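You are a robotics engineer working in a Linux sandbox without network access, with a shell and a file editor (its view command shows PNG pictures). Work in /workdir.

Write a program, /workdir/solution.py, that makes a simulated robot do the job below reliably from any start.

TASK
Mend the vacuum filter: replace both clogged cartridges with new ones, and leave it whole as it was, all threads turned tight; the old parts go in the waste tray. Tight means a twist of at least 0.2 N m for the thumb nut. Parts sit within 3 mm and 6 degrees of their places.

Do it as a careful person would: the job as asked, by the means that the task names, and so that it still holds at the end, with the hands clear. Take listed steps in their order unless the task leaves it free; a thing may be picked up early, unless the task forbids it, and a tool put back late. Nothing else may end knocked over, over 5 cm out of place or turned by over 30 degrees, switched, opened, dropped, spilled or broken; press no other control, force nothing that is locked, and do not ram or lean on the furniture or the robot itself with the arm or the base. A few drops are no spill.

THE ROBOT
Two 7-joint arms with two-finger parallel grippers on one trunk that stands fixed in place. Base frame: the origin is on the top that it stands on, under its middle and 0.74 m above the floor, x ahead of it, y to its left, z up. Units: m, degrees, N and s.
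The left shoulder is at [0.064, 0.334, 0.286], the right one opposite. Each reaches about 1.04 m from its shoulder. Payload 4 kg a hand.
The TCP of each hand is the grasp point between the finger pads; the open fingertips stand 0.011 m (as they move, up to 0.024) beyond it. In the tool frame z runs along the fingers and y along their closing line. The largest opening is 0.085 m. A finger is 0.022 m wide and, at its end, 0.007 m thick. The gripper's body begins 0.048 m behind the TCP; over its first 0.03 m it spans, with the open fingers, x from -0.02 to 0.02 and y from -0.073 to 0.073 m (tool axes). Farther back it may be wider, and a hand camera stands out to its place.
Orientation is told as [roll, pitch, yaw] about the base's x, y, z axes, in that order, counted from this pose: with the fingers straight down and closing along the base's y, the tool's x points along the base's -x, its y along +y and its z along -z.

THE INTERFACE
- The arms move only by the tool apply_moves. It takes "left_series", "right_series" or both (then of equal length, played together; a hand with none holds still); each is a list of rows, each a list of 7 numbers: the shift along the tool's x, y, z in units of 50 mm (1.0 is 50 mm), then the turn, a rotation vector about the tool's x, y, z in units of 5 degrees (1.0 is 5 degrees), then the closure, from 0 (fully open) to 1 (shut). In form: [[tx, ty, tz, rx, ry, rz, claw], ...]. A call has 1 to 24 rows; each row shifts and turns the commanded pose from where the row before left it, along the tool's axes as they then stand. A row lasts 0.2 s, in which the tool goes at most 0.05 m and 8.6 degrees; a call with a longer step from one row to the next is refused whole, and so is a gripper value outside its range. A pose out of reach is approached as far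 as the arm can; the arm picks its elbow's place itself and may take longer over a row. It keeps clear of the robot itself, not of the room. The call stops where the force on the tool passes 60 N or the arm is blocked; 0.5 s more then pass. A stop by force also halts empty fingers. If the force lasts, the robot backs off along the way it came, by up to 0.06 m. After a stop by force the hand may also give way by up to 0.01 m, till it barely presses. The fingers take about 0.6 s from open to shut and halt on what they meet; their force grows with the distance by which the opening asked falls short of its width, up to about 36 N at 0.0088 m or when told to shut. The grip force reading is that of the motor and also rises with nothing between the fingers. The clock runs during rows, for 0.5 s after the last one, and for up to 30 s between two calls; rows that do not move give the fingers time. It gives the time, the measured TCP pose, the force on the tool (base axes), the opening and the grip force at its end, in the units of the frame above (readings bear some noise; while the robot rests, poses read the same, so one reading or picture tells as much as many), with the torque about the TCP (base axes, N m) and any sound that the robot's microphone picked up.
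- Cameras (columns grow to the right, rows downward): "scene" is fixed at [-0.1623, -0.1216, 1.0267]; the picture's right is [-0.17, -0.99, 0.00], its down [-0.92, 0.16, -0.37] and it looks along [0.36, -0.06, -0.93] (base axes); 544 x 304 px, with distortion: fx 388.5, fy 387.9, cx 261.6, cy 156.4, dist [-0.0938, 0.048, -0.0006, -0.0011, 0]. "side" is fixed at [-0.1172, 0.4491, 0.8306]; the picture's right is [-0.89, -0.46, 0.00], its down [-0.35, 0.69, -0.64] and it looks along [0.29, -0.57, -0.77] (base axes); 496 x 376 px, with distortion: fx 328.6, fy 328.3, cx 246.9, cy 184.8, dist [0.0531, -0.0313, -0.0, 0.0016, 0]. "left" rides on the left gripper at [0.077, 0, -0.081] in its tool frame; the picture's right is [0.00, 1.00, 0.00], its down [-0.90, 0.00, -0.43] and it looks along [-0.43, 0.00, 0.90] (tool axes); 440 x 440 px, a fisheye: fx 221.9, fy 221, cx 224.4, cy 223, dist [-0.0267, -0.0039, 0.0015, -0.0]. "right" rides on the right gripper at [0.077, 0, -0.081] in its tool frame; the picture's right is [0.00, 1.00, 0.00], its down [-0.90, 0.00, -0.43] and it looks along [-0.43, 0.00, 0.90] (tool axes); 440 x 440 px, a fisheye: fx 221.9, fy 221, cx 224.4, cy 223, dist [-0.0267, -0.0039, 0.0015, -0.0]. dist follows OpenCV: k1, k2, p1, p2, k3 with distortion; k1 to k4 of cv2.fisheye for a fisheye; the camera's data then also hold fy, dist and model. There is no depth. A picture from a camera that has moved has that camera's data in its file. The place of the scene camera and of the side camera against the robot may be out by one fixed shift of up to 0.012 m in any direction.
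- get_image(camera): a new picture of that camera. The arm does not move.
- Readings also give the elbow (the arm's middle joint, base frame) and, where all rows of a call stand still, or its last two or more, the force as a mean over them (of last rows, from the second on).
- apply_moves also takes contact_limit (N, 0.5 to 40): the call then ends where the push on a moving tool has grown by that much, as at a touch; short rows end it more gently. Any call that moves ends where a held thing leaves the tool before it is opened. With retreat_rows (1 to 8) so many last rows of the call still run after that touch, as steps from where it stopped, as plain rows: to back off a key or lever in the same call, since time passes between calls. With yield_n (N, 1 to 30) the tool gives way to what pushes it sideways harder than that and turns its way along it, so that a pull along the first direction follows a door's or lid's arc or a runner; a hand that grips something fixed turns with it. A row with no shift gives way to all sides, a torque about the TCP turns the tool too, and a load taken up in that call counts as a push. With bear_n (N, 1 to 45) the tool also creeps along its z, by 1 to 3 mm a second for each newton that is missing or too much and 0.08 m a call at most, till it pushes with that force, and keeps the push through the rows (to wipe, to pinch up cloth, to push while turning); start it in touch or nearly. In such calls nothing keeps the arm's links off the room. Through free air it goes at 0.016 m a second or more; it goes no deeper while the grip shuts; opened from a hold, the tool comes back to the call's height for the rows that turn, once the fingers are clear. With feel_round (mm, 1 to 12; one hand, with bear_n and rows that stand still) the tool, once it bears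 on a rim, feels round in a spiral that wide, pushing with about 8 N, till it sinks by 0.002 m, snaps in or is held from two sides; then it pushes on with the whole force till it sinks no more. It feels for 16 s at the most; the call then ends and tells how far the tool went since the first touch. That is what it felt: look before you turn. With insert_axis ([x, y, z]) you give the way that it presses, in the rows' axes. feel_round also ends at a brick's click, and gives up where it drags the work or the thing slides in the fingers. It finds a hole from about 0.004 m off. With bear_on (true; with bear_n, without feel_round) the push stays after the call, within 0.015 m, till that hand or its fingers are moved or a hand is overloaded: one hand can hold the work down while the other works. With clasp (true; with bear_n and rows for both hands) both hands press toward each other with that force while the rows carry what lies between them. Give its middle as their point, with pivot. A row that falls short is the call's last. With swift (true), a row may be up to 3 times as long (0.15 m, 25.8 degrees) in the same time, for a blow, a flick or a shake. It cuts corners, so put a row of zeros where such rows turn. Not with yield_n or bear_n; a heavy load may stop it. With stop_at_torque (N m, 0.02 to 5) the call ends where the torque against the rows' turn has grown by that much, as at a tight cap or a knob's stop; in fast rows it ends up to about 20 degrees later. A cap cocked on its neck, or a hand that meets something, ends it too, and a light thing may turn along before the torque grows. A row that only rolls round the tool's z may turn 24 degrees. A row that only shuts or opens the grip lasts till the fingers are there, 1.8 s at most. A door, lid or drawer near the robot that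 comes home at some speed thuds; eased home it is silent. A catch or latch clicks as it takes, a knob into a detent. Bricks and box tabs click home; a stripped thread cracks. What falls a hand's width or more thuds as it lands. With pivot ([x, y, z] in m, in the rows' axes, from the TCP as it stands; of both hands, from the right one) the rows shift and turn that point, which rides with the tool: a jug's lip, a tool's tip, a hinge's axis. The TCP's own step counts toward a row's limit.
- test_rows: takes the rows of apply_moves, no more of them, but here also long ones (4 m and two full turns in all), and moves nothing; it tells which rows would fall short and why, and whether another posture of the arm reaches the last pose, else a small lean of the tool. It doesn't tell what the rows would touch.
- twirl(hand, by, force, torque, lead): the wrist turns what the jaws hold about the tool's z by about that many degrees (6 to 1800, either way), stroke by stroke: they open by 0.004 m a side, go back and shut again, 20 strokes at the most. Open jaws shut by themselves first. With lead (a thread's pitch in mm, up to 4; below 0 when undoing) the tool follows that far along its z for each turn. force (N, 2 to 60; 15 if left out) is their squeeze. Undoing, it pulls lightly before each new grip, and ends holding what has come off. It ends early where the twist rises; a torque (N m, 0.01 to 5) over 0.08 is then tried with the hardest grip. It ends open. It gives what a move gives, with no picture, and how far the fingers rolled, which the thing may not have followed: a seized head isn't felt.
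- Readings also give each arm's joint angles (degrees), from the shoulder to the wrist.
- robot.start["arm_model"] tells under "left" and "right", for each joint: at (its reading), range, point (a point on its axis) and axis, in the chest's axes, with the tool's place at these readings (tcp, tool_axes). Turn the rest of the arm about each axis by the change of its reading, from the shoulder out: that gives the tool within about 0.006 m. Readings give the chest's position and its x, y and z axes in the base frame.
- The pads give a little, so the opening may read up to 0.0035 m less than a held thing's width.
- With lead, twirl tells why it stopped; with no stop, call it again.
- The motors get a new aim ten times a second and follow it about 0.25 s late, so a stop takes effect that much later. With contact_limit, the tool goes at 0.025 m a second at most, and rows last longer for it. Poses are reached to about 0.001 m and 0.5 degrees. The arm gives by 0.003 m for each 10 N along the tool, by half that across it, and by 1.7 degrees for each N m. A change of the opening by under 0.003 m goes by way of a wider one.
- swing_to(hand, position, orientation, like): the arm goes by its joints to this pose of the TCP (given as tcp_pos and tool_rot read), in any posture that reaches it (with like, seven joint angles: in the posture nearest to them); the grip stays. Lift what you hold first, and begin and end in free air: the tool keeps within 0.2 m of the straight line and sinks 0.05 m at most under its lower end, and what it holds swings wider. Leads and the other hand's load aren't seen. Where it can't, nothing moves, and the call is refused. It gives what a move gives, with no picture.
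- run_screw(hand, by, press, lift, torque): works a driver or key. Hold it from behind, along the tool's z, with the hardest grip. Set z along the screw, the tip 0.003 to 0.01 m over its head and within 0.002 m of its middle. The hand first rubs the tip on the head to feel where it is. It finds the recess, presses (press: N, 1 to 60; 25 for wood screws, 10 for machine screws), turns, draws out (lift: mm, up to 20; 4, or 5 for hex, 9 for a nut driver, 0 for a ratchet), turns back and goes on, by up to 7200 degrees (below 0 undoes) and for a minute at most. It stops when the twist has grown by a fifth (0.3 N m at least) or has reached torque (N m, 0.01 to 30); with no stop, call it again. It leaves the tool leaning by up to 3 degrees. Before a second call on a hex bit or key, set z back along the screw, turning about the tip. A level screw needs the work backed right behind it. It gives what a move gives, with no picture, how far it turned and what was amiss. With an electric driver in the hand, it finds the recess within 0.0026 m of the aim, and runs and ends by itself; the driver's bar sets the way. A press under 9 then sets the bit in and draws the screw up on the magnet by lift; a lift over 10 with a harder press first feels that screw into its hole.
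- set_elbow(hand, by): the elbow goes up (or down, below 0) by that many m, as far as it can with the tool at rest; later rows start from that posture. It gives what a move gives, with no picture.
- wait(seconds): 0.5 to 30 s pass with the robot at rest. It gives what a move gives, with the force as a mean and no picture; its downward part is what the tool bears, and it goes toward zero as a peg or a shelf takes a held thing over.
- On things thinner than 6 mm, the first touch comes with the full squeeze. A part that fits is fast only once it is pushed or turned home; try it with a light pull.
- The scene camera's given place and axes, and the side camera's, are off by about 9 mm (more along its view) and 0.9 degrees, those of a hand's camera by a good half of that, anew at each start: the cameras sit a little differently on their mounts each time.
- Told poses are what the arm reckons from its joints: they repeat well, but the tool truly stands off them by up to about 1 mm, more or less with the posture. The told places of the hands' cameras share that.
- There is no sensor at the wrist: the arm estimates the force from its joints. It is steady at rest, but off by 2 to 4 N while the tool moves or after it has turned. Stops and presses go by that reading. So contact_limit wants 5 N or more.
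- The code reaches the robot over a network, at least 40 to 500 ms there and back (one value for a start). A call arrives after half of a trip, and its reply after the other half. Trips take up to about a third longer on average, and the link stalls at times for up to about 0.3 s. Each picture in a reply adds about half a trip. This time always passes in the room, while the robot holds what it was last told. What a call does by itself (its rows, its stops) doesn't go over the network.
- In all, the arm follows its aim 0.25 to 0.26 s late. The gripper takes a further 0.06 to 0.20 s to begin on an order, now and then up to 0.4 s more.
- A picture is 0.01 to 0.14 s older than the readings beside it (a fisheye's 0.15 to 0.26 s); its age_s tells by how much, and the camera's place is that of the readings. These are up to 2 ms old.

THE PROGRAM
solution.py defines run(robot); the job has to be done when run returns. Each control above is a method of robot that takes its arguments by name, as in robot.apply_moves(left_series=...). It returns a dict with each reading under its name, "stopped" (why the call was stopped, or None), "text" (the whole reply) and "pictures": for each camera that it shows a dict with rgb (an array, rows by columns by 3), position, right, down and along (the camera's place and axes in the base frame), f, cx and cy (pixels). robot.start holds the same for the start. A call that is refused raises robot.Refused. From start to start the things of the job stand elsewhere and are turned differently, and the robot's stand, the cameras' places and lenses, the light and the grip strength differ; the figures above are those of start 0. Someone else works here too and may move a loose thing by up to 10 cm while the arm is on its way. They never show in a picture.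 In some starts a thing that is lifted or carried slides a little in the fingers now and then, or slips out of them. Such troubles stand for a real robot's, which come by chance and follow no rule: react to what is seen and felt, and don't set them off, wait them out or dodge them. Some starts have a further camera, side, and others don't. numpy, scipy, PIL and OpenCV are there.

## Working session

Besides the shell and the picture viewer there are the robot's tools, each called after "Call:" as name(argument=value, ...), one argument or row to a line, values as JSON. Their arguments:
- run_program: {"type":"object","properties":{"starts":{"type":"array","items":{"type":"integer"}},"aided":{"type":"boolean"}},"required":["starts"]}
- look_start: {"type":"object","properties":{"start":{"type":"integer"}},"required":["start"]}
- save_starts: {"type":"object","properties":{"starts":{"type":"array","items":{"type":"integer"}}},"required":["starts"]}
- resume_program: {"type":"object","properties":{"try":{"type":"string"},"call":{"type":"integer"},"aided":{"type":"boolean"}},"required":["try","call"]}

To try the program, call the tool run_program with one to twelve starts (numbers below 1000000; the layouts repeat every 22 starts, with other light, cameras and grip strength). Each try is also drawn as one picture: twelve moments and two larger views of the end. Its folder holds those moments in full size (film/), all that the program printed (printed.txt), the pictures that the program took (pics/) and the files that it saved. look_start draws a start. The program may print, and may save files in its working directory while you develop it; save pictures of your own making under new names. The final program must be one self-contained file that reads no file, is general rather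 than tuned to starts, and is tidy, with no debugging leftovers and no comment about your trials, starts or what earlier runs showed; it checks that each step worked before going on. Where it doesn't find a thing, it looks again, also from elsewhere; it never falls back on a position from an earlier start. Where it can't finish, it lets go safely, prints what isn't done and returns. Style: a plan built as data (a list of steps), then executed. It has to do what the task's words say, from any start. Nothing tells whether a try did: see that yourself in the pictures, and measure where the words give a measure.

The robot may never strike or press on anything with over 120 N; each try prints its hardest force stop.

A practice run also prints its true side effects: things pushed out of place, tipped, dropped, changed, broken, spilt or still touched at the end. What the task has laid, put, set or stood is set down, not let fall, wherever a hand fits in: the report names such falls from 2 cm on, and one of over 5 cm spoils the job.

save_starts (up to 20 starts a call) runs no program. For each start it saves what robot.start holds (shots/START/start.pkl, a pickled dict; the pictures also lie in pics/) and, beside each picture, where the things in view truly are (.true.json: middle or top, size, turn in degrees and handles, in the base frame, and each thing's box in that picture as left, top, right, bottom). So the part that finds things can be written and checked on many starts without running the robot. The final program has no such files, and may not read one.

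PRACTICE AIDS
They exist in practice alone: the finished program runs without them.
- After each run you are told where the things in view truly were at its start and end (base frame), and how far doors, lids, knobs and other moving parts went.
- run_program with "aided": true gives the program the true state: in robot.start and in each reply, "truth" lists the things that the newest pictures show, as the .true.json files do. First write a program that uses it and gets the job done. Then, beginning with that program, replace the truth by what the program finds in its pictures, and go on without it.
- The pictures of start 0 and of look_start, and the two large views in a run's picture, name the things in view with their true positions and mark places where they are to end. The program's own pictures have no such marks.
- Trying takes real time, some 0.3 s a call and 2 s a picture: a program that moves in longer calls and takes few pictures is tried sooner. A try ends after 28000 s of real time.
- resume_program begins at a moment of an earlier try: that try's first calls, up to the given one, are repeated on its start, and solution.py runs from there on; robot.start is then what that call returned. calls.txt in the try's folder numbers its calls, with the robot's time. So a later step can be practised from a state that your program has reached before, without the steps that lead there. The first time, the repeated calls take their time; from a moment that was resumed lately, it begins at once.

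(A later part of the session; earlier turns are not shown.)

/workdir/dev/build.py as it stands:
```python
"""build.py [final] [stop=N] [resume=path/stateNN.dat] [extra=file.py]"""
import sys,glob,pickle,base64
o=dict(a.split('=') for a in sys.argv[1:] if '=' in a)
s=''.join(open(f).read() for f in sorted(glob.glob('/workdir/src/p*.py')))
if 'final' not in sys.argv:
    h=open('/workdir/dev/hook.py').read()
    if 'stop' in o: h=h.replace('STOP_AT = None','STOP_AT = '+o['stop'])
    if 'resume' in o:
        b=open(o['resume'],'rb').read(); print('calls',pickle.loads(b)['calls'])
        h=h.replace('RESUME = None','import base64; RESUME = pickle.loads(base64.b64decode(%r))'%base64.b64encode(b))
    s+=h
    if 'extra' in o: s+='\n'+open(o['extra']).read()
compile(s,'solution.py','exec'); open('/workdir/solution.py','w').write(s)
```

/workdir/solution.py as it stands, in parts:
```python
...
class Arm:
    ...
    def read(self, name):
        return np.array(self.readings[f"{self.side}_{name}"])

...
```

Call:
resume_program(
  try="038_start231",
  call=346,
  aided=true,
)

```text
start 231: the program ran to its end; ended at 665 s after 19 calls; force stops 0; side effects: none; picture: runs/044_start231/film.png
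truly, at the start (base frame, m): filter manifold middle [0.194, 0.139, 0.058], turned -99.0 degrees; new cartridge middle [0.168, -0.141, 0.028], turned -108.0 degrees; filter bowl middle [0.2, 0.181, 0.064], turned -99.0 degrees; new cartridge middle [0.073, -0.224, 0.028], turned -82.0 degrees; filter bowl middle [0.188, 0.098, 0.064], turned -99.0 degrees; filter yoke middle [0.194, 0.139, 0.104], turned -99.0 degrees; thumb nut middle [0.208, 0.232, 0.119], turned -99.0 degrees; thumb nut middle [0.18, 0.047, 0.119], turned -99.0 degrees; clogged cartridge middle [0.2, 0.181, 0.063], turned -99.0 degrees; clogged cartridge middle [0.188, 0.098, 0.063], turned -99.0 degrees; waste tray top [0.21, 0.423, 0.004], turned -72.0 degrees; leaflet middle [0.413, 0.145, 0.133], turned -92.0 degrees; door lever middle [0.464, 0.862, 0.281], turned to -0.0 degrees (shut 0.0, open 40.0); waste tray middle [0.21, 0.423, 0.015], turned -72.0 degrees
truly, at the end (base frame, m): filter manifold middle [0.194, 0.139, 0.058], turned -99.0 degrees; new cartridge middle [0.168, -0.141, 0.028], turned -108.0 degrees; filter bowl middle [0.26, 0.304, 0.034], turned -114.0 degrees; new cartridge middle [0.073, -0.224, 0.028], turned -82.0 degrees; filter bowl middle [0.02, 0.193, 0.034], turned 155.0 degrees; filter yoke middle [0.421, -0.225, 0.006], turned -114.0 degrees; thumb nut middle [0.068, 0.143, 0.009], turned -152.0 degrees; thumb nut middle [0.371, -0.146, 0.009], turned -158.0 degrees; clogged cartridge middle [0.2, 0.18, 0.063], turned -99.0 degrees; clogged cartridge middle [0.223, 0.39, 0.032], turned 31.0 degrees; waste tray top [0.21, 0.423, 0.004], turned -72.0 degrees; waste tray middle [0.21, 0.423, 0.015], turned -72.0 degrees; leaflet middle [0.413, 0.145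, 0.133], turned -92.0 degrees
truly, parts that move: door lever turns from 0 (shut) to 40 (open) degrees: -0 at the start, -0 to -0 on the way, -0 at the end
650 put the first clogged cartridge in the tray: old cartridge 1 did not come to rest at the height of its place
664 True
664 hand [0.2221 0.3887 0.1296] clogged cartridge [0.223, 0.39, 0.032] 0 [ 0.8 -1.3 -0.7] 0.0609
```

```bash
cd /workdir; python3 dev/build.py final; cmp solution.py final_v4.py && echo "final file restored"
```

```text
final file restored
```

Call:
run_program(
  starts=[244,245,246,247,248,249,250,251,252,253,254],
)

```text
start 244: the program ran to its end; ended at 1895 s after 1086 calls; force stops 0; side effects: none; picture: runs/045_start244/film.png
truly, at the start (base frame, m): filter manifold middle [0.149, 0.131, 0.058], turned -105.0 degrees; new cartridge middle [-0.002, -0.093, 0.028], turned -91.0 degrees; filter bowl middle [0.159, 0.172, 0.064], turned -105.0 degrees; new cartridge middle [0.156, -0.161, 0.028], turned -88.0 degrees; filter bowl middle [0.138, 0.091, 0.064], turned -105.0 degrees; filter yoke middle [0.149, 0.131, 0.104], turned -105.0 degrees; thumb nut middle [0.173, 0.222, 0.119], turned -105.0 degrees; thumb nut middle [0.125, 0.041, 0.119], turned -105.0 degrees; clogged cartridge middle [0.159, 0.172, 0.063], turned -105.0 degrees; clogged cartridge middle [0.138, 0.091, 0.063], turned -105.0 degrees; waste tray top [0.227, 0.43, 0.004], turned -107.0 degrees; leaflet middle [0.355, 0.076, 0.133], turned -94.0 degrees; door lever middle [0.464, 0.861, 0.281], turned to -0.0 degrees (shut 0.0, open 40.0); waste tray middle [0.227, 0.43, 0.015], turned -107.0 degrees
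truly, at the end (base frame, m): filter manifold middle [0.149, 0.131, 0.058], turned -105.0 degrees; new cartridge middle [0.159, 0.171, 0.063], turned -91.0 degrees; filter bowl middle [0.159, 0.171, 0.064], turned 0.0 degrees; new cartridge middle [0.137, 0.09, 0.063], turned -163.0 degrees; filter bowl middle [0.138, 0.09, 0.064], turned 121.0 degrees; filter yoke middle [0.149, 0.131, 0.104], turned -105.0 degrees; thumb nut middle [0.173, 0.222, 0.119], turned -130.0 degrees; thumb nut middle [0.125, 0.04, 0.119], turned 64.0 degrees; clogged cartridge middle [0.239, 0.47, 0.032], turned -45.0 degrees; clogged cartridge middle [0.212, 0.392, 0.032], turned 135.0 degrees; waste tray top [0.227, 0.43, 0.004], turned -107.0 degrees; leaflet middle [0.355, 0.076, 0.133], turned -94.0 degrees
truly, parts that move: door lever turns from 0 (shut) to 40 (open) degrees: -0 at the start, -0 to -0 on the way, -0 at the end; brown mailer left back ear turns from 90 (shut) to 0 (open) degrees: 0 at the start, 0 to 0 on the way, 0 at the end; brown mailer left lid wing turns from 90 (shut) to 0 (open) degrees: 0 at the start, 0 to 0 on the way, 0 at the end; brown mailer left inner wall turns from 90 (shut) to 0 (open) degrees: 0 at the start, 0 to 0 on the way, 0 at the end; brown mailer left outer wall turns from 90 (shut) to 0 (open) degrees: -0 at the start, -0 to -0 on the way, -0 at the end; brown mailer left wall top turns from 90 (shut) to 0 (open) degrees: -0 at the start, -0 to -0 on the way, -0 at the end
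put the yoke back: yoke has been moved
nut 2 is tight: 0.46 N m
nut 1 is tight: 0.55 N m
The filter is mended.

start 245: the program ran to its end; ended at 1656 s after 932 calls; force stops 0; side effects: none; picture: runs/045_start245/film.png
truly, at the start (base frame, m): filter manifold middle [0.148, -0.016, 0.058], turned -96.0 degrees; new cartridge middle [-0.001, -0.102, 0.028], turned -123.0 degrees; filter bowl middle [0.152, 0.026, 0.064], turned -96.0 degrees; new cartridge middle [0.027, -0.186, 0.028], turned -105.0 degrees; filter bowl middle [0.143, -0.057, 0.064], turned -96.0 degrees; filter yoke middle [0.148, -0.016, 0.104], turned -96.0 degrees; thumb nut middle [0.157, 0.078, 0.119], turned -96.0 degrees; thumb nut middle [0.138, -0.109, 0.119], turned -96.0 degrees; clogged cartridge middle [0.152, 0.026, 0.063], turned -96.0 degrees; clogged cartridge middle [0.143, -0.057, 0.063], turned -96.0 degrees; waste tray top [0.263, 0.329, 0.004], turned -99.0 degrees; leaflet middle [0.358, -0.023, 0.133], turned -91.0 degrees; waste tray middle [0.263, 0.329, 0.015], turned -99.0 degrees
truly, at the end (base frame, m): filter manifold middle [0.146, -0.015, 0.058], turned -97.0 degrees; new cartridge middle [0.141, -0.057, 0.063], turned -109.0 degrees; filter bowl middle [0.151, 0.027, 0.064], turned 83.0 degrees; new cartridge middle [0.151, 0.026, 0.063], turned -89.0 degrees; filter bowl middle [0.141, -0.057, 0.064], turned -141.0 degrees; filter yoke middle [0.146, -0.015, 0.104], turned -97.0 degrees; thumb nut middle [0.157, 0.078, 0.119], turned 23.0 degrees; thumb nut middle [0.135, -0.108, 0.119], turned 52.0 degrees; clogged cartridge middle [0.269, 0.368, 0.032], turned -141.0 degrees; clogged cartridge middle [0.253, 0.292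, 0.032], turned -111.0 degrees; waste tray top [0.263, 0.329, 0.004], turned -99.0 degrees; leaflet middle [0.358, -0.023, 0.133], turned -91.0 degrees
truly, parts that move: brown mailer left inner wall turns from 90 (shut) to 0 (open) degrees: 0 at the start, 0 to 0 on the way, 0 at the end; brown mailer left wall top turns from 90 (shut) to 0 (open) degrees: -0 at the start, -0 to -0 on the way, -0 at the end
nut 2 is tight: 0.84 N m
nut 1 is tight: 0.69 N m
The filter is mended.

start 246: the program ran to its end; ended at 1734 s after 983 calls; force stops 0; side effects: none; picture: runs/045_start246/film.png
truly, at the start (base frame, m): filter manifold middle [0.168, -0.056, 0.058], turned -84.0 degrees; new cartridge middle [0.025, -0.246, 0.028], turned -119.0 degrees; filter bowl middle [0.164, -0.015, 0.064], turned -84.0 degrees; new cartridge middle [0.136, -0.418, 0.028], turned -109.0 degrees; filter bowl middle [0.172, -0.098, 0.064], turned -84.0 degrees; filter yoke middle [0.168, -0.056, 0.104], turned -84.0 degrees; thumb nut middle [0.158, 0.037, 0.119], turned -84.0 degrees; thumb nut middle [0.178, -0.15, 0.119], turned -84.0 degrees; clogged cartridge middle [0.164, -0.015, 0.063], turned -84.0 degrees; clogged cartridge middle [0.172, -0.098, 0.063], turned -84.0 degrees; waste tray top [0.252, 0.198, 0.004], turned -97.0 degrees; leaflet middle [0.399, -0.154, 0.133], turned -90.0 degrees; waste tray middle [0.252, 0.198, 0.015], turned -97.0 degrees
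truly, at the end (base frame, m): filter manifold middle [0.167, -0.057, 0.058], turned -84.0 degrees; new cartridge middle [0.163, -0.016, 0.063], turned -88.0 degrees; filter bowl middle [0.163, -0.015, 0.064], turned -54.0 degrees; new cartridge middle [0.171, -0.098, 0.063], turned 163.0 degrees; filter bowl middle [0.172, -0.098, 0.064], turned -68.0 degrees; filter yoke middle [0.167, -0.058, 0.104], turned -84.0 degrees; thumb nut middle [0.157, 0.036, 0.119], turned -8.0 degrees; thumb nut middle [0.177, -0.15, 0.119], turned -129.0 degrees; clogged cartridge middle [0.248, 0.158, 0.032], turned -114.0 degrees; clogged cartridge middle [0.255, 0.236, 0.032], turned -84.0 degrees; waste tray top [0.252, 0.198, 0.004], turned -97.0 degrees; waste tray middle [0.252, 0.198, 0.015], turned -97.0 degrees
truly, parts that move: door lever turns from 0 (shut) to 40 (open) degrees: -0 at the start, -0 to -0 on the way, -0 at the end
nut 2 is tight: 0.30 N m
nut 1 is tight: 0.42 N m
The filter is mended.

start 247: the program ran to its end; ended at 2211 s after 1026 calls; force stops 0; side effects: none; picture: runs/045_start247/film.png
truly, at the start (base frame, m): filter manifold middle [0.178, 0.102, 0.058], turned -81.0 degrees; new cartridge middle [0.158, -0.126, 0.028], turned -70.0 degrees; filter bowl middle [0.171, 0.144, 0.064], turned -81.0 degrees; new cartridge middle [0.199, -0.201, 0.028], turned -76.0 degrees; filter bowl middle [0.185, 0.061, 0.064], turned -81.0 degrees; filter yoke middle [0.178, 0.102, 0.104], turned -81.0 degrees; thumb nut middle [0.162, 0.195, 0.119], turned -81.0 degrees; thumb nut middle [0.193, 0.01, 0.119], turned -81.0 degrees; clogged cartridge middle [0.171, 0.144, 0.063], turned -81.0 degrees; clogged cartridge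 middle [0.185, 0.061, 0.063], turned -81.0 degrees; waste tray top [0.275, 0.353, 0.004], turned -112.0 degrees; leaflet middle [0.393, 0.017, 0.133], turned -88.0 degrees; door lever middle [0.464, 0.862, 0.281], turned to -0.0 degrees (shut 0.0, open 40.0); waste tray middle [0.275, 0.353, 0.015], turned -112.0 degrees
truly, at the end (base frame, m): filter manifold middle [0.177, 0.101, 0.058], turned -80.0 degrees; new cartridge middle [0.17, 0.143, 0.063], turned -175.0 degrees; filter bowl middle [0.17, 0.142, 0.064], turned -96.0 degrees; new cartridge middle [0.184, 0.06, 0.063], turned -150.0 degrees; filter bowl middle [0.184, 0.06, 0.064], turned -80.0 degrees; filter yoke middle [0.177, 0.101, 0.104], turned -80.0 degrees; thumb nut middle [0.162, 0.194, 0.119], turned -135.0 degrees; thumb nut middle [0.193, 0.009, 0.119], turned 124.0 degrees; clogged cartridge middle [0.291, 0.39, 0.032], turned -141.0 degrees; clogged cartridge middle [0.259, 0.317, 0.032], turned 25.0 degrees; waste tray top [0.275, 0.353, 0.004], turned -112.0 degrees; leaflet middle [0.393, 0.017, 0.133], turned -88.0 degrees
truly, parts that move: door lever turns from 0 (shut) to 40 (open) degrees: -0 at the start, -0 to -0 on the way, -0 at the end; brown mailer left lid wing turns from 90 (shut) to 0 (open) degrees: 0 at the start, 0 to 0 on the way, 0 at the end; brown mailer left inner wall turns from 90 (shut) to 0 (open) degrees: 0 at the start, 0 to 0 on the way, 0 at the end; brown mailer left wall top turns from 90 (shut) to 0 (open) degrees: -0 at the start, -0 to -0 on the way, -0 at the end; brown mailer left outer wall turns from 90 (shut) to 0 (open) degrees: -0 at the start, -0 to -0 on the way, -0 at the end; brown mailer left back ear turns from 90 (shut) to 0 (open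) degrees: 0 at the start, 0 to 0 on the way, 0 at the end
nut 2 is tight: 0.55 N m
nut 1 is tight: 0.41 N m
The filter is mended.

start 248: the program ran to its end; ended at 1702 s after 994 calls; force stops 0; side effects: none; picture: runs/045_start248/film.png
truly, at the start (base frame, m): filter manifold middle [0.163, -0.062, 0.058], turned -63.0 degrees; new cartridge middle [-0.021, -0.257, 0.028], turned -74.0 degrees; filter bowl middle [0.144, -0.025, 0.064], turned -63.0 degrees; new cartridge middle [0.175, -0.273, 0.028], turned -58.0 degrees; filter bowl middle [0.182, -0.1, 0.064], turned -63.0 degrees; filter yoke middle [0.163, -0.062, 0.104], turned -63.0 degrees; thumb nut middle [0.12, 0.021, 0.119], turned -63.0 degrees; thumb nut middle [0.205, -0.146, 0.119], turned -63.0 degrees; clogged cartridge middle [0.144, -0.025, 0.063], turned -63.0 degrees; clogged cartridge middle [0.182, -0.1, 0.063], turned -63.0 degrees; waste tray top [0.202, 0.18, 0.004], turned -90.0 degrees; leaflet middle [0.4, -0.126, 0.133], turned -85.0 degrees; waste tray middle [0.202, 0.18, 0.015], turned -90.0 degrees
truly, at the end (base frame, m): filter manifold middle [0.163, -0.062, 0.058], turned -63.0 degrees; new cartridge middle [0.145, -0.025, 0.063], turned -134.0 degrees; filter bowl middle [0.144, -0.025, 0.064], turned -3.0 degrees; new cartridge middle [0.182, -0.099, 0.063], turned -118.0 degrees; filter bowl middle [0.182, -0.1, 0.064], turned -153.0 degrees; filter yoke middle [0.163, -0.062, 0.104], turned -63.0 degrees; thumb nut middle [0.121, 0.022, 0.119], turned 26.0 degrees; thumb nut middle [0.206, -0.146, 0.119], turned 146.0 degrees; clogged cartridge middle [0.202, 0.22, 0.032], turned -108.0 degrees; clogged cartridge middle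 [0.201, 0.14, 0.032], turned -63.0 degrees; waste tray top [0.202, 0.18, 0.004], turned -90.0 degrees; leaflet middle [0.4, -0.126, 0.133], turned -85.0 degrees
fit the second new cartridge: new cartridge 2 has been moved
nut 2 is tight: 0.60 N m
nut 1 is tight: 0.48 N m
The filter is mended.

start 249: the program ran to its end; ended at 1667 s after 960 calls; force stops 0; side effects: none; picture: runs/045_start249/film.png
truly, at the start (base frame, m): filter manifold middle [0.173, -0.049, 0.058], turned -67.0 degrees; new cartridge middle [0.14, -0.27, 0.028], turned -101.0 degrees; filter bowl middle [0.156, -0.011, 0.064], turned -67.0 degrees; new cartridge middle [0.155, -0.334, 0.028], turned -74.0 degrees; filter bowl middle [0.189, -0.088, 0.064], turned -67.0 degrees; filter yoke middle [0.173, -0.049, 0.104], turned -67.0 degrees; thumb nut middle [0.136, 0.037, 0.119], turned -67.0 degrees; thumb nut middle [0.209, -0.136, 0.119], turned -67.0 degrees; clogged cartridge middle [0.156, -0.011, 0.063], turned -67.0 degrees; clogged cartridge middle [0.189, -0.088, 0.063], turned -67.0 degrees; waste tray top [0.217, 0.232, 0.004], turned -84.0 degrees; leaflet middle [0.41, -0.049, 0.133], turned -89.0 degrees; waste tray middle [0.217, 0.232, 0.015], turned -84.0 degrees
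truly, at the end (base frame, m): filter manifold middle [0.173, -0.05, 0.058], turned -65.0 degrees; new cartridge middle [0.155, -0.012, 0.063], turned -159.0 degrees; filter bowl middle [0.155, -0.012, 0.064], turned -51.0 degrees; new cartridge middle [0.19, -0.088, 0.063], turned -148.0 degrees; filter bowl middle [0.19, -0.089, 0.064], turned -80.0 degrees; filter yoke middle [0.172, -0.05, 0.104], turned -65.0 degrees; thumb nut middle [0.134, 0.035, 0.119], turned 19.0 degrees; thumb nut middle [0.212, -0.136, 0.119], turned 149.0 degrees; clogged cartridge middle [0.212, 0.273, 0.032], turned -96.0 degrees; clogged cartridge middle [0.22, 0.192, 0.032], turned -82.0 degrees; waste tray top [0.217, 0.232, 0.004], turned -84.0 degrees; leaflet middle [0.41, -0.049, 0.133], turned -89.0 degrees
truly, parts that move: door lever turns from 0 (shut) to 40 (open) degrees: -0 at the start, -0 to -0 on the way, -0 at the end
lift off the yoke: the right hand has no free way
nut 2 is tight: 0.59 N m
nut 1 is tight: 0.51 N m
The filter is mended.

start 250: the program ran to its end; ended at 1640 s after 918 calls; force stops 0; side effects: none; picture: runs/045_start250/film.png
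truly, at the start (base frame, m): filter manifold middle [0.16, 0.051, 0.058], turned -110.0 degrees; new cartridge middle [0.01, -0.117, 0.028], turned -118.0 degrees; filter bowl middle [0.174, 0.091, 0.064], turned -110.0 degrees; new cartridge middle [0.013, -0.23, 0.028], turned -105.0 degrees; filter bowl middle [0.145, 0.012, 0.064], turned -110.0 degrees; filter yoke middle [0.16, 0.051, 0.104], turned -110.0 degrees; thumb nut middle [0.192, 0.139, 0.119], turned -110.0 degrees; thumb nut middle [0.128, -0.037, 0.119], turned -110.0 degrees; clogged cartridge middle [0.174, 0.091, 0.063], turned -110.0 degrees; clogged cartridge middle [0.145, 0.012, 0.063], turned -110.0 degrees; waste tray top [0.225, 0.345, 0.004], turned -90.0 degrees; leaflet middle [0.413, 0.105, 0.133], turned -87.0 degrees; door lever middle [0.464, 0.811, 0.281], turned to -0.0 degrees (shut 0.0, open 40.0); waste tray middle [0.225, 0.345, 0.015], turned -90.0 degrees
truly, at the end (base frame, m): filter manifold middle [0.16, 0.046, 0.058], turned -114.0 degrees; new cartridge middle [0.143, 0.008, 0.063], turned -167.0 degrees; filter bowl middle [0.177, 0.084, 0.064], turned -99.0 degrees; new cartridge middle [0.177, 0.084, 0.063], turned -154.0 degrees; filter bowl middle [0.143, 0.007, 0.064], turned -143.0 degrees; filter yoke middle [0.16, 0.046, 0.104], turned -114.0 degrees; thumb nut middle [0.198, 0.132, 0.119], turned 9.0 degrees; thumb nut middle [0.122, -0.04, 0.119], turned -25.0 degrees; clogged cartridge middle [0.225, 0.386, 0.032], turned -65.0 degrees; clogged cartridge middle [0.222, 0.307, 0.032], turned -65.0 degrees; waste tray top [0.225, 0.345, 0.004], turned -90.0 degrees; leaflet middle [0.413, 0.105, 0.133], turned -87.0 degrees
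truly, parts that move: door lever turns from 0 (shut) to 40 (open) degrees: -0 at the start, -0 to -0 on the way, -0 at the end; brown mailer left inner wall turns from 90 (shut) to 0 (open) degrees: 0 at the start, 0 to 0 on the way, 0 at the end; brown mailer left wall top turns from 90 (shut) to 0 (open) degrees: -0 at the start, -0 to -0 on the way, -0 at the end; brown mailer left outer wall turns from 90 (shut) to 0 (open) degrees: -0 at the start, -0 to -0 on the way, -0 at the end; brown mailer left back ear turns from 90 (shut) to 0 (open) degrees: 0 at the start, 0 to 0 on the way, 0 at the end; brown mailer left front ear turns from 90 (shut) to 0 (open) degrees: -0 at the start, -0 to -0 on the way, -0 at the end
nut 2 is tight: 0.40 N m
nut 1 is tight: 0.45 N m
The filter is mended.

start 251: the program ran to its end; ended at 1635 s after 955 calls; force stops 0; side effects: none; picture: runs/045_start251/film.png
truly, at the start (base frame, m): filter manifold middle [0.163, 0.016, 0.058], turned -92.0 degrees; new cartridge middle [0.033, -0.148, 0.028], turned -77.0 degrees; filter bowl middle [0.164, 0.058, 0.064], turned -92.0 degrees; new cartridge middle [0.077, -0.236, 0.028], turned -123.0 degrees; filter bowl middle [0.162, -0.026, 0.064], turned -92.0 degrees; filter yoke middle [0.163, 0.016, 0.104], turned -92.0 degrees; thumb nut middle [0.166, 0.11, 0.119], turned -92.0 degrees; thumb nut middle [0.16, -0.078, 0.119], turned -92.0 degrees; clogged cartridge middle [0.164, 0.058, 0.063], turned -92.0 degrees; clogged cartridge middle [0.162, -0.026, 0.063], turned -92.0 degrees; waste tray top [0.217, 0.321, 0.004], turned -99.0 degrees; leaflet middle [0.417, 0.045, 0.133], turned -88.0 degrees; door lever middle [0.464, 0.762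, 0.281], turned to -0.0 degrees (shut 0.0, open 40.0); waste tray middle [0.217, 0.321, 0.015], turned -99.0 degrees
truly, at the end (base frame, m): filter manifold middle [0.165, 0.017, 0.058], turned -92.0 degrees; new cartridge middle [0.164, -0.025, 0.063], turned -167.0 degrees; filter bowl middle [0.168, 0.059, 0.064], turned -77.0 degrees; new cartridge middle [0.167, 0.059, 0.063], turned -93.0 degrees; filter bowl middle [0.164, -0.026, 0.064], turned -17.0 degrees; filter yoke middle [0.166, 0.017, 0.104], turned -93.0 degrees; thumb nut middle [0.169, 0.111, 0.119], turned -3.0 degrees; thumb nut middle [0.161, -0.077, 0.119], turned -176.0 degrees; clogged cartridge middle [0.225, 0.362, 0.032], turned -123.0 degrees; clogged cartridge middle [0.214, 0.284, 0.032], turned -133.0 degrees; waste tray top [0.217, 0.322, 0.004], turned -99.0 degrees; leaflet middle [0.417, 0.045, 0.133], turned -88.0 degrees
truly, parts that move: door lever turns from 0 (shut) to 40 (open) degrees: -0 at the start, -0 to -0 on the way, -0 at the end; brown mailer left inner wall turns from 90 (shut) to 0 (open) degrees: 0 at the start, 0 to 0 on the way, 0 at the end; brown mailer left wall top turns from 90 (shut) to 0 (open) degrees: -0 at the start, -0 to -0 on the way, -0 at the end
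fit the second new cartridge: new cartridge 2 is not where it was
nut 2 is tight: 0.53 N m
nut 1 is tight: 0.54 N m
The filter is mended.

start 252: the program ran to its end; ended at 1558 s after 896 calls; force stops 0; side effects: none; picture: runs/045_start252/film.png
truly, at the start (base frame, m): filter manifold middle [0.169, -0.024, 0.058], turned -92.0 degrees; new cartridge middle [0.019, -0.214, 0.028], turned -77.0 degrees; filter bowl middle [0.171, 0.018, 0.064], turned -92.0 degrees; new cartridge middle [-0.005, -0.139, 0.028], turned -84.0 degrees; filter bowl middle [0.167, -0.065, 0.064], turned -92.0 degrees; filter yoke middle [0.169, -0.024, 0.104], turned -92.0 degrees; thumb nut middle [0.173, 0.07, 0.119], turned -92.0 degrees; thumb nut middle [0.165, -0.117, 0.119], turned -92.0 degrees; clogged cartridge middle [0.171, 0.018, 0.063], turned -92.0 degrees; clogged cartridge middle [0.167, -0.065, 0.063], turned -92.0 degrees; waste tray top [0.314, 0.303, 0.004], turned -100.0 degrees; leaflet middle [0.355, -0.048, 0.133], turned -96.0 degrees; waste tray middle [0.314, 0.303, 0.015], turned -100.0 degrees; door lever middle [0.464, 0.761, 0.281], turned to -0.0 degrees (shut 0.0, open 40.0)
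truly, at the end (base frame, m): filter manifold middle [0.168, -0.024, 0.058], turned -92.0 degrees; new cartridge middle [0.169, 0.018, 0.063], turned -122.0 degrees; filter bowl middle [0.169, 0.018, 0.064], turned 148.0 degrees; new cartridge middle [0.166, -0.066, 0.063], turned -84.0 degrees; filter bowl middle [0.166, -0.065, 0.064], turned -47.0 degrees; filter yoke middle [0.167, -0.024, 0.104], turned -92.0 degrees; thumb nut middle [0.171, 0.07, 0.119], turned -5.0 degrees; thumb nut middle [0.164, -0.117, 0.119], turned 149.0 degrees; clogged cartridge middle [0.32, 0.342, 0.032], turned -137.0 degrees; clogged cartridge middle [0.306, 0.264, 0.032], turned 43.0 degrees; waste tray top [0.314, 0.303, 0.004], turned -100.0 degrees; leaflet middle [0.355, -0.048, 0.133], turned -96.0 degrees
truly, parts that move: door lever turns from 0 (shut) to 40 (open) degrees: -0 at the start, -0 to -0 on the way, -0 at the end; brown mailer left inner wall turns from 90 (shut) to 0 (open) degrees: 0 at the start, 0 to 0 on the way, 0 at the end; brown mailer left wall top turns from 90 (shut) to 0 (open) degrees: -0 at the start, -0 to -0 on the way, -0 at the end
nut 2 is tight: 0.65 N m
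nut 1 is tight: 0.75 N m
The filter is mended.

start 253: the program ran to its end; ended at 1686 s after 976 calls; force stops 0; side effects: none; picture: runs/045_start253/film.png
truly, at the start (base frame, m): filter manifold middle [0.194, 0.139, 0.058], turned -99.0 degrees; new cartridge middle [0.168, -0.141, 0.028], turned -108.0 degrees; filter bowl middle [0.2, 0.181, 0.064], turned -99.0 degrees; new cartridge middle [0.073, -0.224, 0.028], turned -82.0 degrees; filter bowl middle [0.188, 0.098, 0.064], turned -99.0 degrees; filter yoke middle [0.194, 0.139, 0.104], turned -99.0 degrees; thumb nut middle [0.208, 0.232, 0.119], turned -99.0 degrees; thumb nut middle [0.18, 0.047, 0.119], turned -99.0 degrees; clogged cartridge middle [0.2, 0.181, 0.063], turned -99.0 degrees; clogged cartridge middle [0.188, 0.098, 0.063], turned -99.0 degrees; waste tray top [0.21, 0.423, 0.004], turned -72.0 degrees; leaflet middle [0.413, 0.145, 0.133], turned -92.0 degrees; waste tray middle [0.21, 0.423, 0.015], turned -72.0 degrees; door lever middle [0.464, 0.862, 0.281], turned to -0.0 degrees (shut 0.0, open 40.0)
truly, at the end (base frame, m): filter manifold middle [0.195, 0.14, 0.058], turned -99.0 degrees; new cartridge middle [0.189, 0.099, 0.063], turned -63.0 degrees; filter bowl middle [0.202, 0.182, 0.064], turned 138.0 degrees; new cartridge middle [0.202, 0.182, 0.063], turned -81.0 degrees; filter bowl middle [0.189, 0.099, 0.064], turned -98.0 degrees; filter yoke middle [0.195, 0.141, 0.104], turned -99.0 degrees; thumb nut middle [0.209, 0.233, 0.119], turned -168.0 degrees; thumb nut middle [0.181, 0.047, 0.119], turned 24.0 degrees; clogged cartridge middle [0.197, 0.463, 0.032], turned -115.0 degrees; clogged cartridge middle [0.223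, 0.385, 0.032], turned 47.0 degrees; waste tray top [0.21, 0.423, 0.004], turned -72.0 degrees; leaflet middle [0.413, 0.145, 0.133], turned -92.0 degrees
truly, parts that move: door lever turns from 0 (shut) to 40 (open) degrees: -0 at the start, -0 to -0 on the way, -0 at the end; brown mailer left inner wall turns from 90 (shut) to 0 (open) degrees: 0 at the start, 0 to 0 on the way, 0 at the end; brown mailer left outer wall turns from 90 (shut) to 0 (open) degrees: -0 at the start, -0 to -0 on the way, -0 at the end; brown mailer left wall top turns from 90 (shut) to 0 (open) degrees: -0 at the start, -0 to -0 on the way, -0 at the end; brown mailer left back ear turns from 90 (shut) to 0 (open) degrees: 0 at the start, 0 to 0 on the way, 0 at the end; brown mailer left front ear turns from 90 (shut) to 0 (open) degrees: -0 at the start, -0 to -0 on the way, -0 at the end
nut 2 is tight: 0.40 N m
nut 1 is tight: 0.34 N m
The filter is mended.

start 254: the program ran to its end; ended at 1622 s after 993 calls; force stops 0; side effects: none; picture: runs/045_start254/film.png
truly, at the start (base frame, m): filter manifold middle [0.181, 0.139, 0.058], turned -99.0 degrees; new cartridge middle [0.08, -0.079, 0.028], turned -122.0 degrees; filter bowl middle [0.187, 0.18, 0.064], turned -99.0 degrees; new cartridge middle [0.191, -0.091, 0.028], turned -93.0 degrees; filter bowl middle [0.174, 0.097, 0.064], turned -99.0 degrees; filter yoke middle [0.181, 0.139, 0.104], turned -99.0 degrees; thumb nut middle [0.195, 0.231, 0.119], turned -99.0 degrees; thumb nut middle [0.166, 0.046, 0.119], turned -99.0 degrees; clogged cartridge middle [0.187, 0.18, 0.063], turned -99.0 degrees; clogged cartridge middle [0.174, 0.097, 0.063], turned -99.0 degrees;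 waste tray top [0.224, 0.423, 0.004], turned -53.0 degrees; leaflet middle [0.415, 0.082, 0.133], turned -90.0 degrees; door lever middle [0.464, 0.862, 0.281], turned to -0.0 degrees (shut 0.0, open 40.0); waste tray middle [0.224, 0.423, 0.015], turned -53.0 degrees
truly, at the end (base frame, m): filter manifold middle [0.184, 0.139, 0.058], turned -99.0 degrees; new cartridge middle [0.177, 0.098, 0.063], turned -137.0 degrees; filter bowl middle [0.19, 0.181, 0.064], turned -84.0 degrees; new cartridge middle [0.19, 0.181, 0.063], turned -123.0 degrees; filter bowl middle [0.177, 0.098, 0.064], turned -114.0 degrees; filter yoke middle [0.184, 0.14, 0.104], turned -99.0 degrees; thumb nut middle [0.199, 0.232, 0.119], turned -102.0 degrees; thumb nut middle [0.169, 0.047, 0.119], turned 142.0 degrees; clogged cartridge middle [0.198, 0.454, 0.032], turned -9.0 degrees; clogged cartridge middle [0.243, 0.391, 0.032], turned 96.0 degrees; waste tray top [0.224, 0.423, 0.004], turned -53.0 degrees; leaflet middle [0.415, 0.082, 0.133], turned -90.0 degrees
truly, parts that move: door lever turns from 0 (shut) to 40 (open) degrees: -0 at the start, -0 to -0 on the way, -0 at the end
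nut 2 is tight: 0.56 N m
nut 1 is tight: 0.52 N m
The filter is mended.
```

```bash
cd /workdir; python3 - <<'EOF'
s=open('/tmp/m.py').read()
new='''D={226:((159,-66,-67),[(142,-27),(175,-104)],[(142,-27),(175,-104)],(159,-65,-67),[(122,21),(196,-152)],(202,180,-90),[(202,221),(200,140)]),
231:((194,138,-97),[(189,97),(199,180)],[(199,180),(189,97)],(194,138,-97),[(206,232),(182,45)],(210,423,-72),[(197,463),(220,385)]),
244:((149,131,-105),[(159,171),(137,90)],[(159,171),(138,90)],(149,131,-105),[(173,222),(125,40)],(227,430,-107),[(239,470),(212,392)]),
245:((146,-15,-97),[(141,-57),(151,26)],[(151,27),(141,-57)],(146,-15,-97),[(157,78),(135,-108)],(263,329,-99),[(269,368),(253,292)]),
246:((167,-57,-84),[(163,-16),(171,-98)],[(163,-15),(172,-98)],(167,-58,-84),[(157,36),(177,-150)],(252,198,-97),[(248,158),(255,236)]),
247:((177,101,-80),[(170,143),(184,60)],[(170,142),(184,60)],(177,101,-80),[(162,194),(193,9)],(275,353,-112),[(291,390),(259,317)]),
248:((163,-62,-63),[(145,-25),(182,-99)],[(144,-25),(182,-100)],(163,-62,-63),[(121,22),(206,-146)],(202,180,-90),[(202,220),(201,140)]),
249:((173,-50,-65),[(155,-12),(190,-88)],[(155,-12),(190,-89)],(172,-50,-65),[(134,35),(212,-136)],(217,232,-84),[(212,273),(220,192)]),
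250:((160,46,-114),[(143,8),(177,84)],[(177,84),(143,7)],(160,46,-114),[(198,132),(122,-40)],(225,345,-90),[(225,386),(222,307)]),
251:((165,17,-92),[(164,-25),(167,59)],[(168,59),(164,-26)],(166,17,-93),[(169,111),(161,-77)],(217,322,-99),[(225,362),(214,284)]),
252:((168,-24,-92),[(169,18),(166,-66)],[(169,18),(166,-65)],(167,-24,-92),[(171,70),(164,-117)],(314,303,-100),[(320,342),(306,264)]),
253:((195,140,-99),[(189,99),(202,182)],[(202,182),(189,99)],(195,141,-99),[(209,233),(181,47)],(210,423,-72),[(197,463),(223,385)]),
254:((184,139,-99),[(177,98),(190,181)],[(190,181),(177,98)],(184,140,-99),[(199,232),(169,47)],(224,423,-53),[(198,454),(243,391)])}
'''
exec(s.replace('def loc',new+'def loc'))
EOF
cmp solution.py runs/045_start254/solution.py && echo "solution.py is the tested file"; cat runs/04[235]_start*/printed.txt | grep -o "[0-9.]* N m" | sort -n | sed -n '1p;$p'; grep -l "moved\|not where" runs/04[235]_start*/printed.txt | wc -l; grep -v "tight\|mended\|moved\|not where" runs/04[235]_start*/printed.txt | cut -c1-140
```

```text
226 worst part 1.0 mm yoke 0 deg old in tray True
231 worst part 0.9 mm yoke 0 deg old in tray True
244 worst part 1.2 mm yoke 0 deg old in tray True
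245 worst part 0.7 mm yoke 0 deg old in tray True
246 worst part 1.0 mm yoke 0 deg old in tray True
247 worst part 1.4 mm yoke 0 deg old in tray True
248 worst part 1.1 mm yoke 0 deg old in tray True
249 worst part 1.2 mm yoke 0 deg old in tray True
250 worst part 0.6 mm yoke 0 deg old in tray True
251 worst part 1.5 mm yoke 1 deg old in tray True
252 worst part 1.2 mm yoke 0 deg old in tray True
253 worst part 1.0 mm yoke 0 deg old in tray True
254 worst part 1.0 mm yoke 0 deg old in tray True
solution.py is the tested file
0.30 N m
0.84 N m
11
runs/042_start234/printed.txt:unscrew the second thumb nut: there is no room to turn nut 2
runs/042_start235/printed.txt:unscrew the second thumb nut: nut 2 slipped out of the fingers
runs/042_start235/printed.txt:lift off the second bowl: bowl 2 slipped out of the fingers
runs/042_start235/printed.txt:lift off the second bowl: the right arm was stopped: stopped in row 1 (right hand): the held thing left the to
runs/042_start236/printed.txt:put the second bowl back: no hand could get at bowl 2
runs/045_start249/printed.txt:lift off the yoke: the right hand has no free way
```

View /workdir/runs/045_start254/film.png

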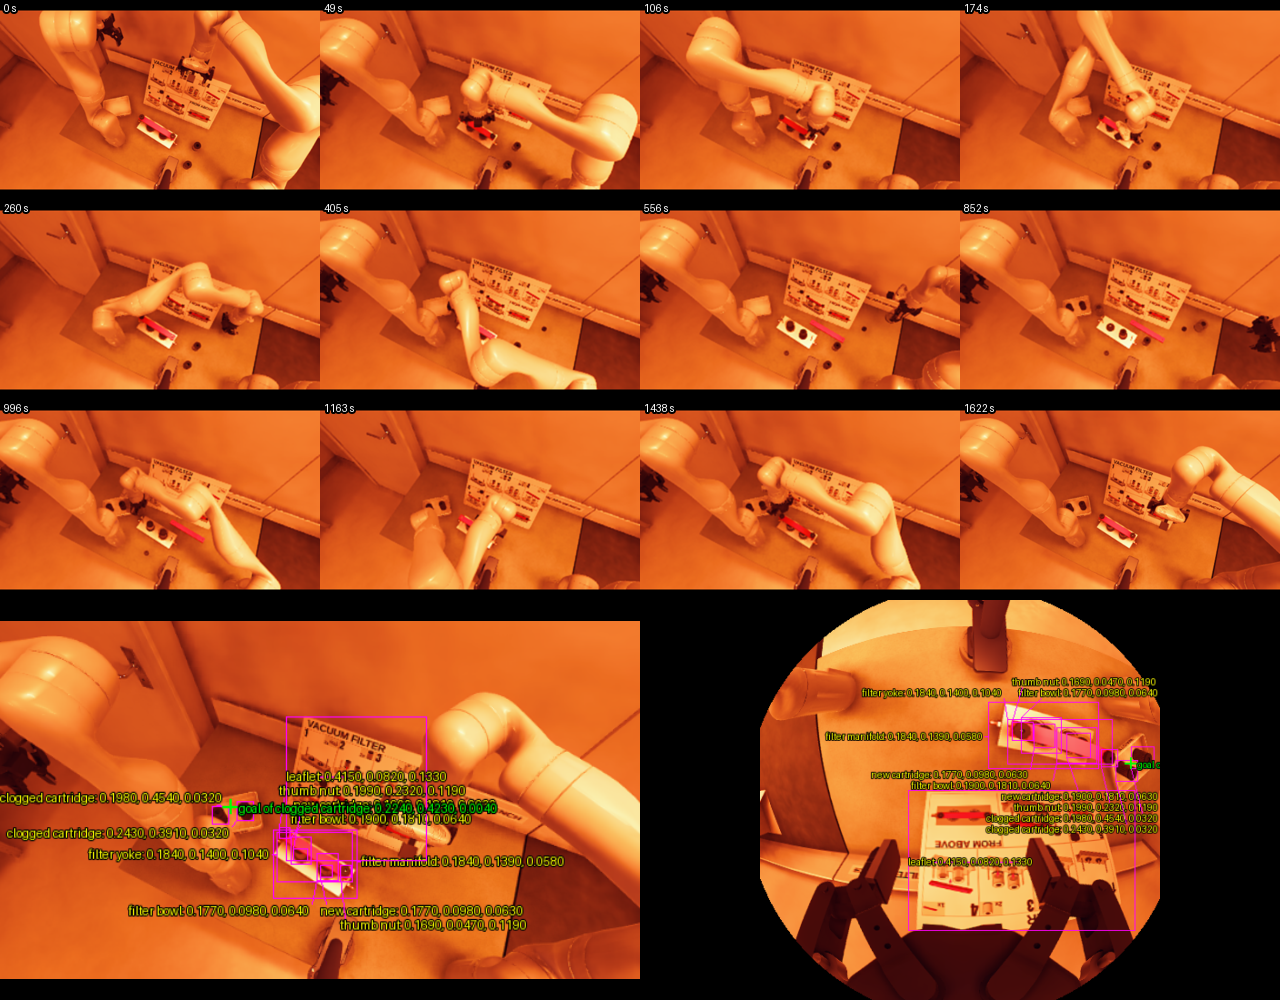

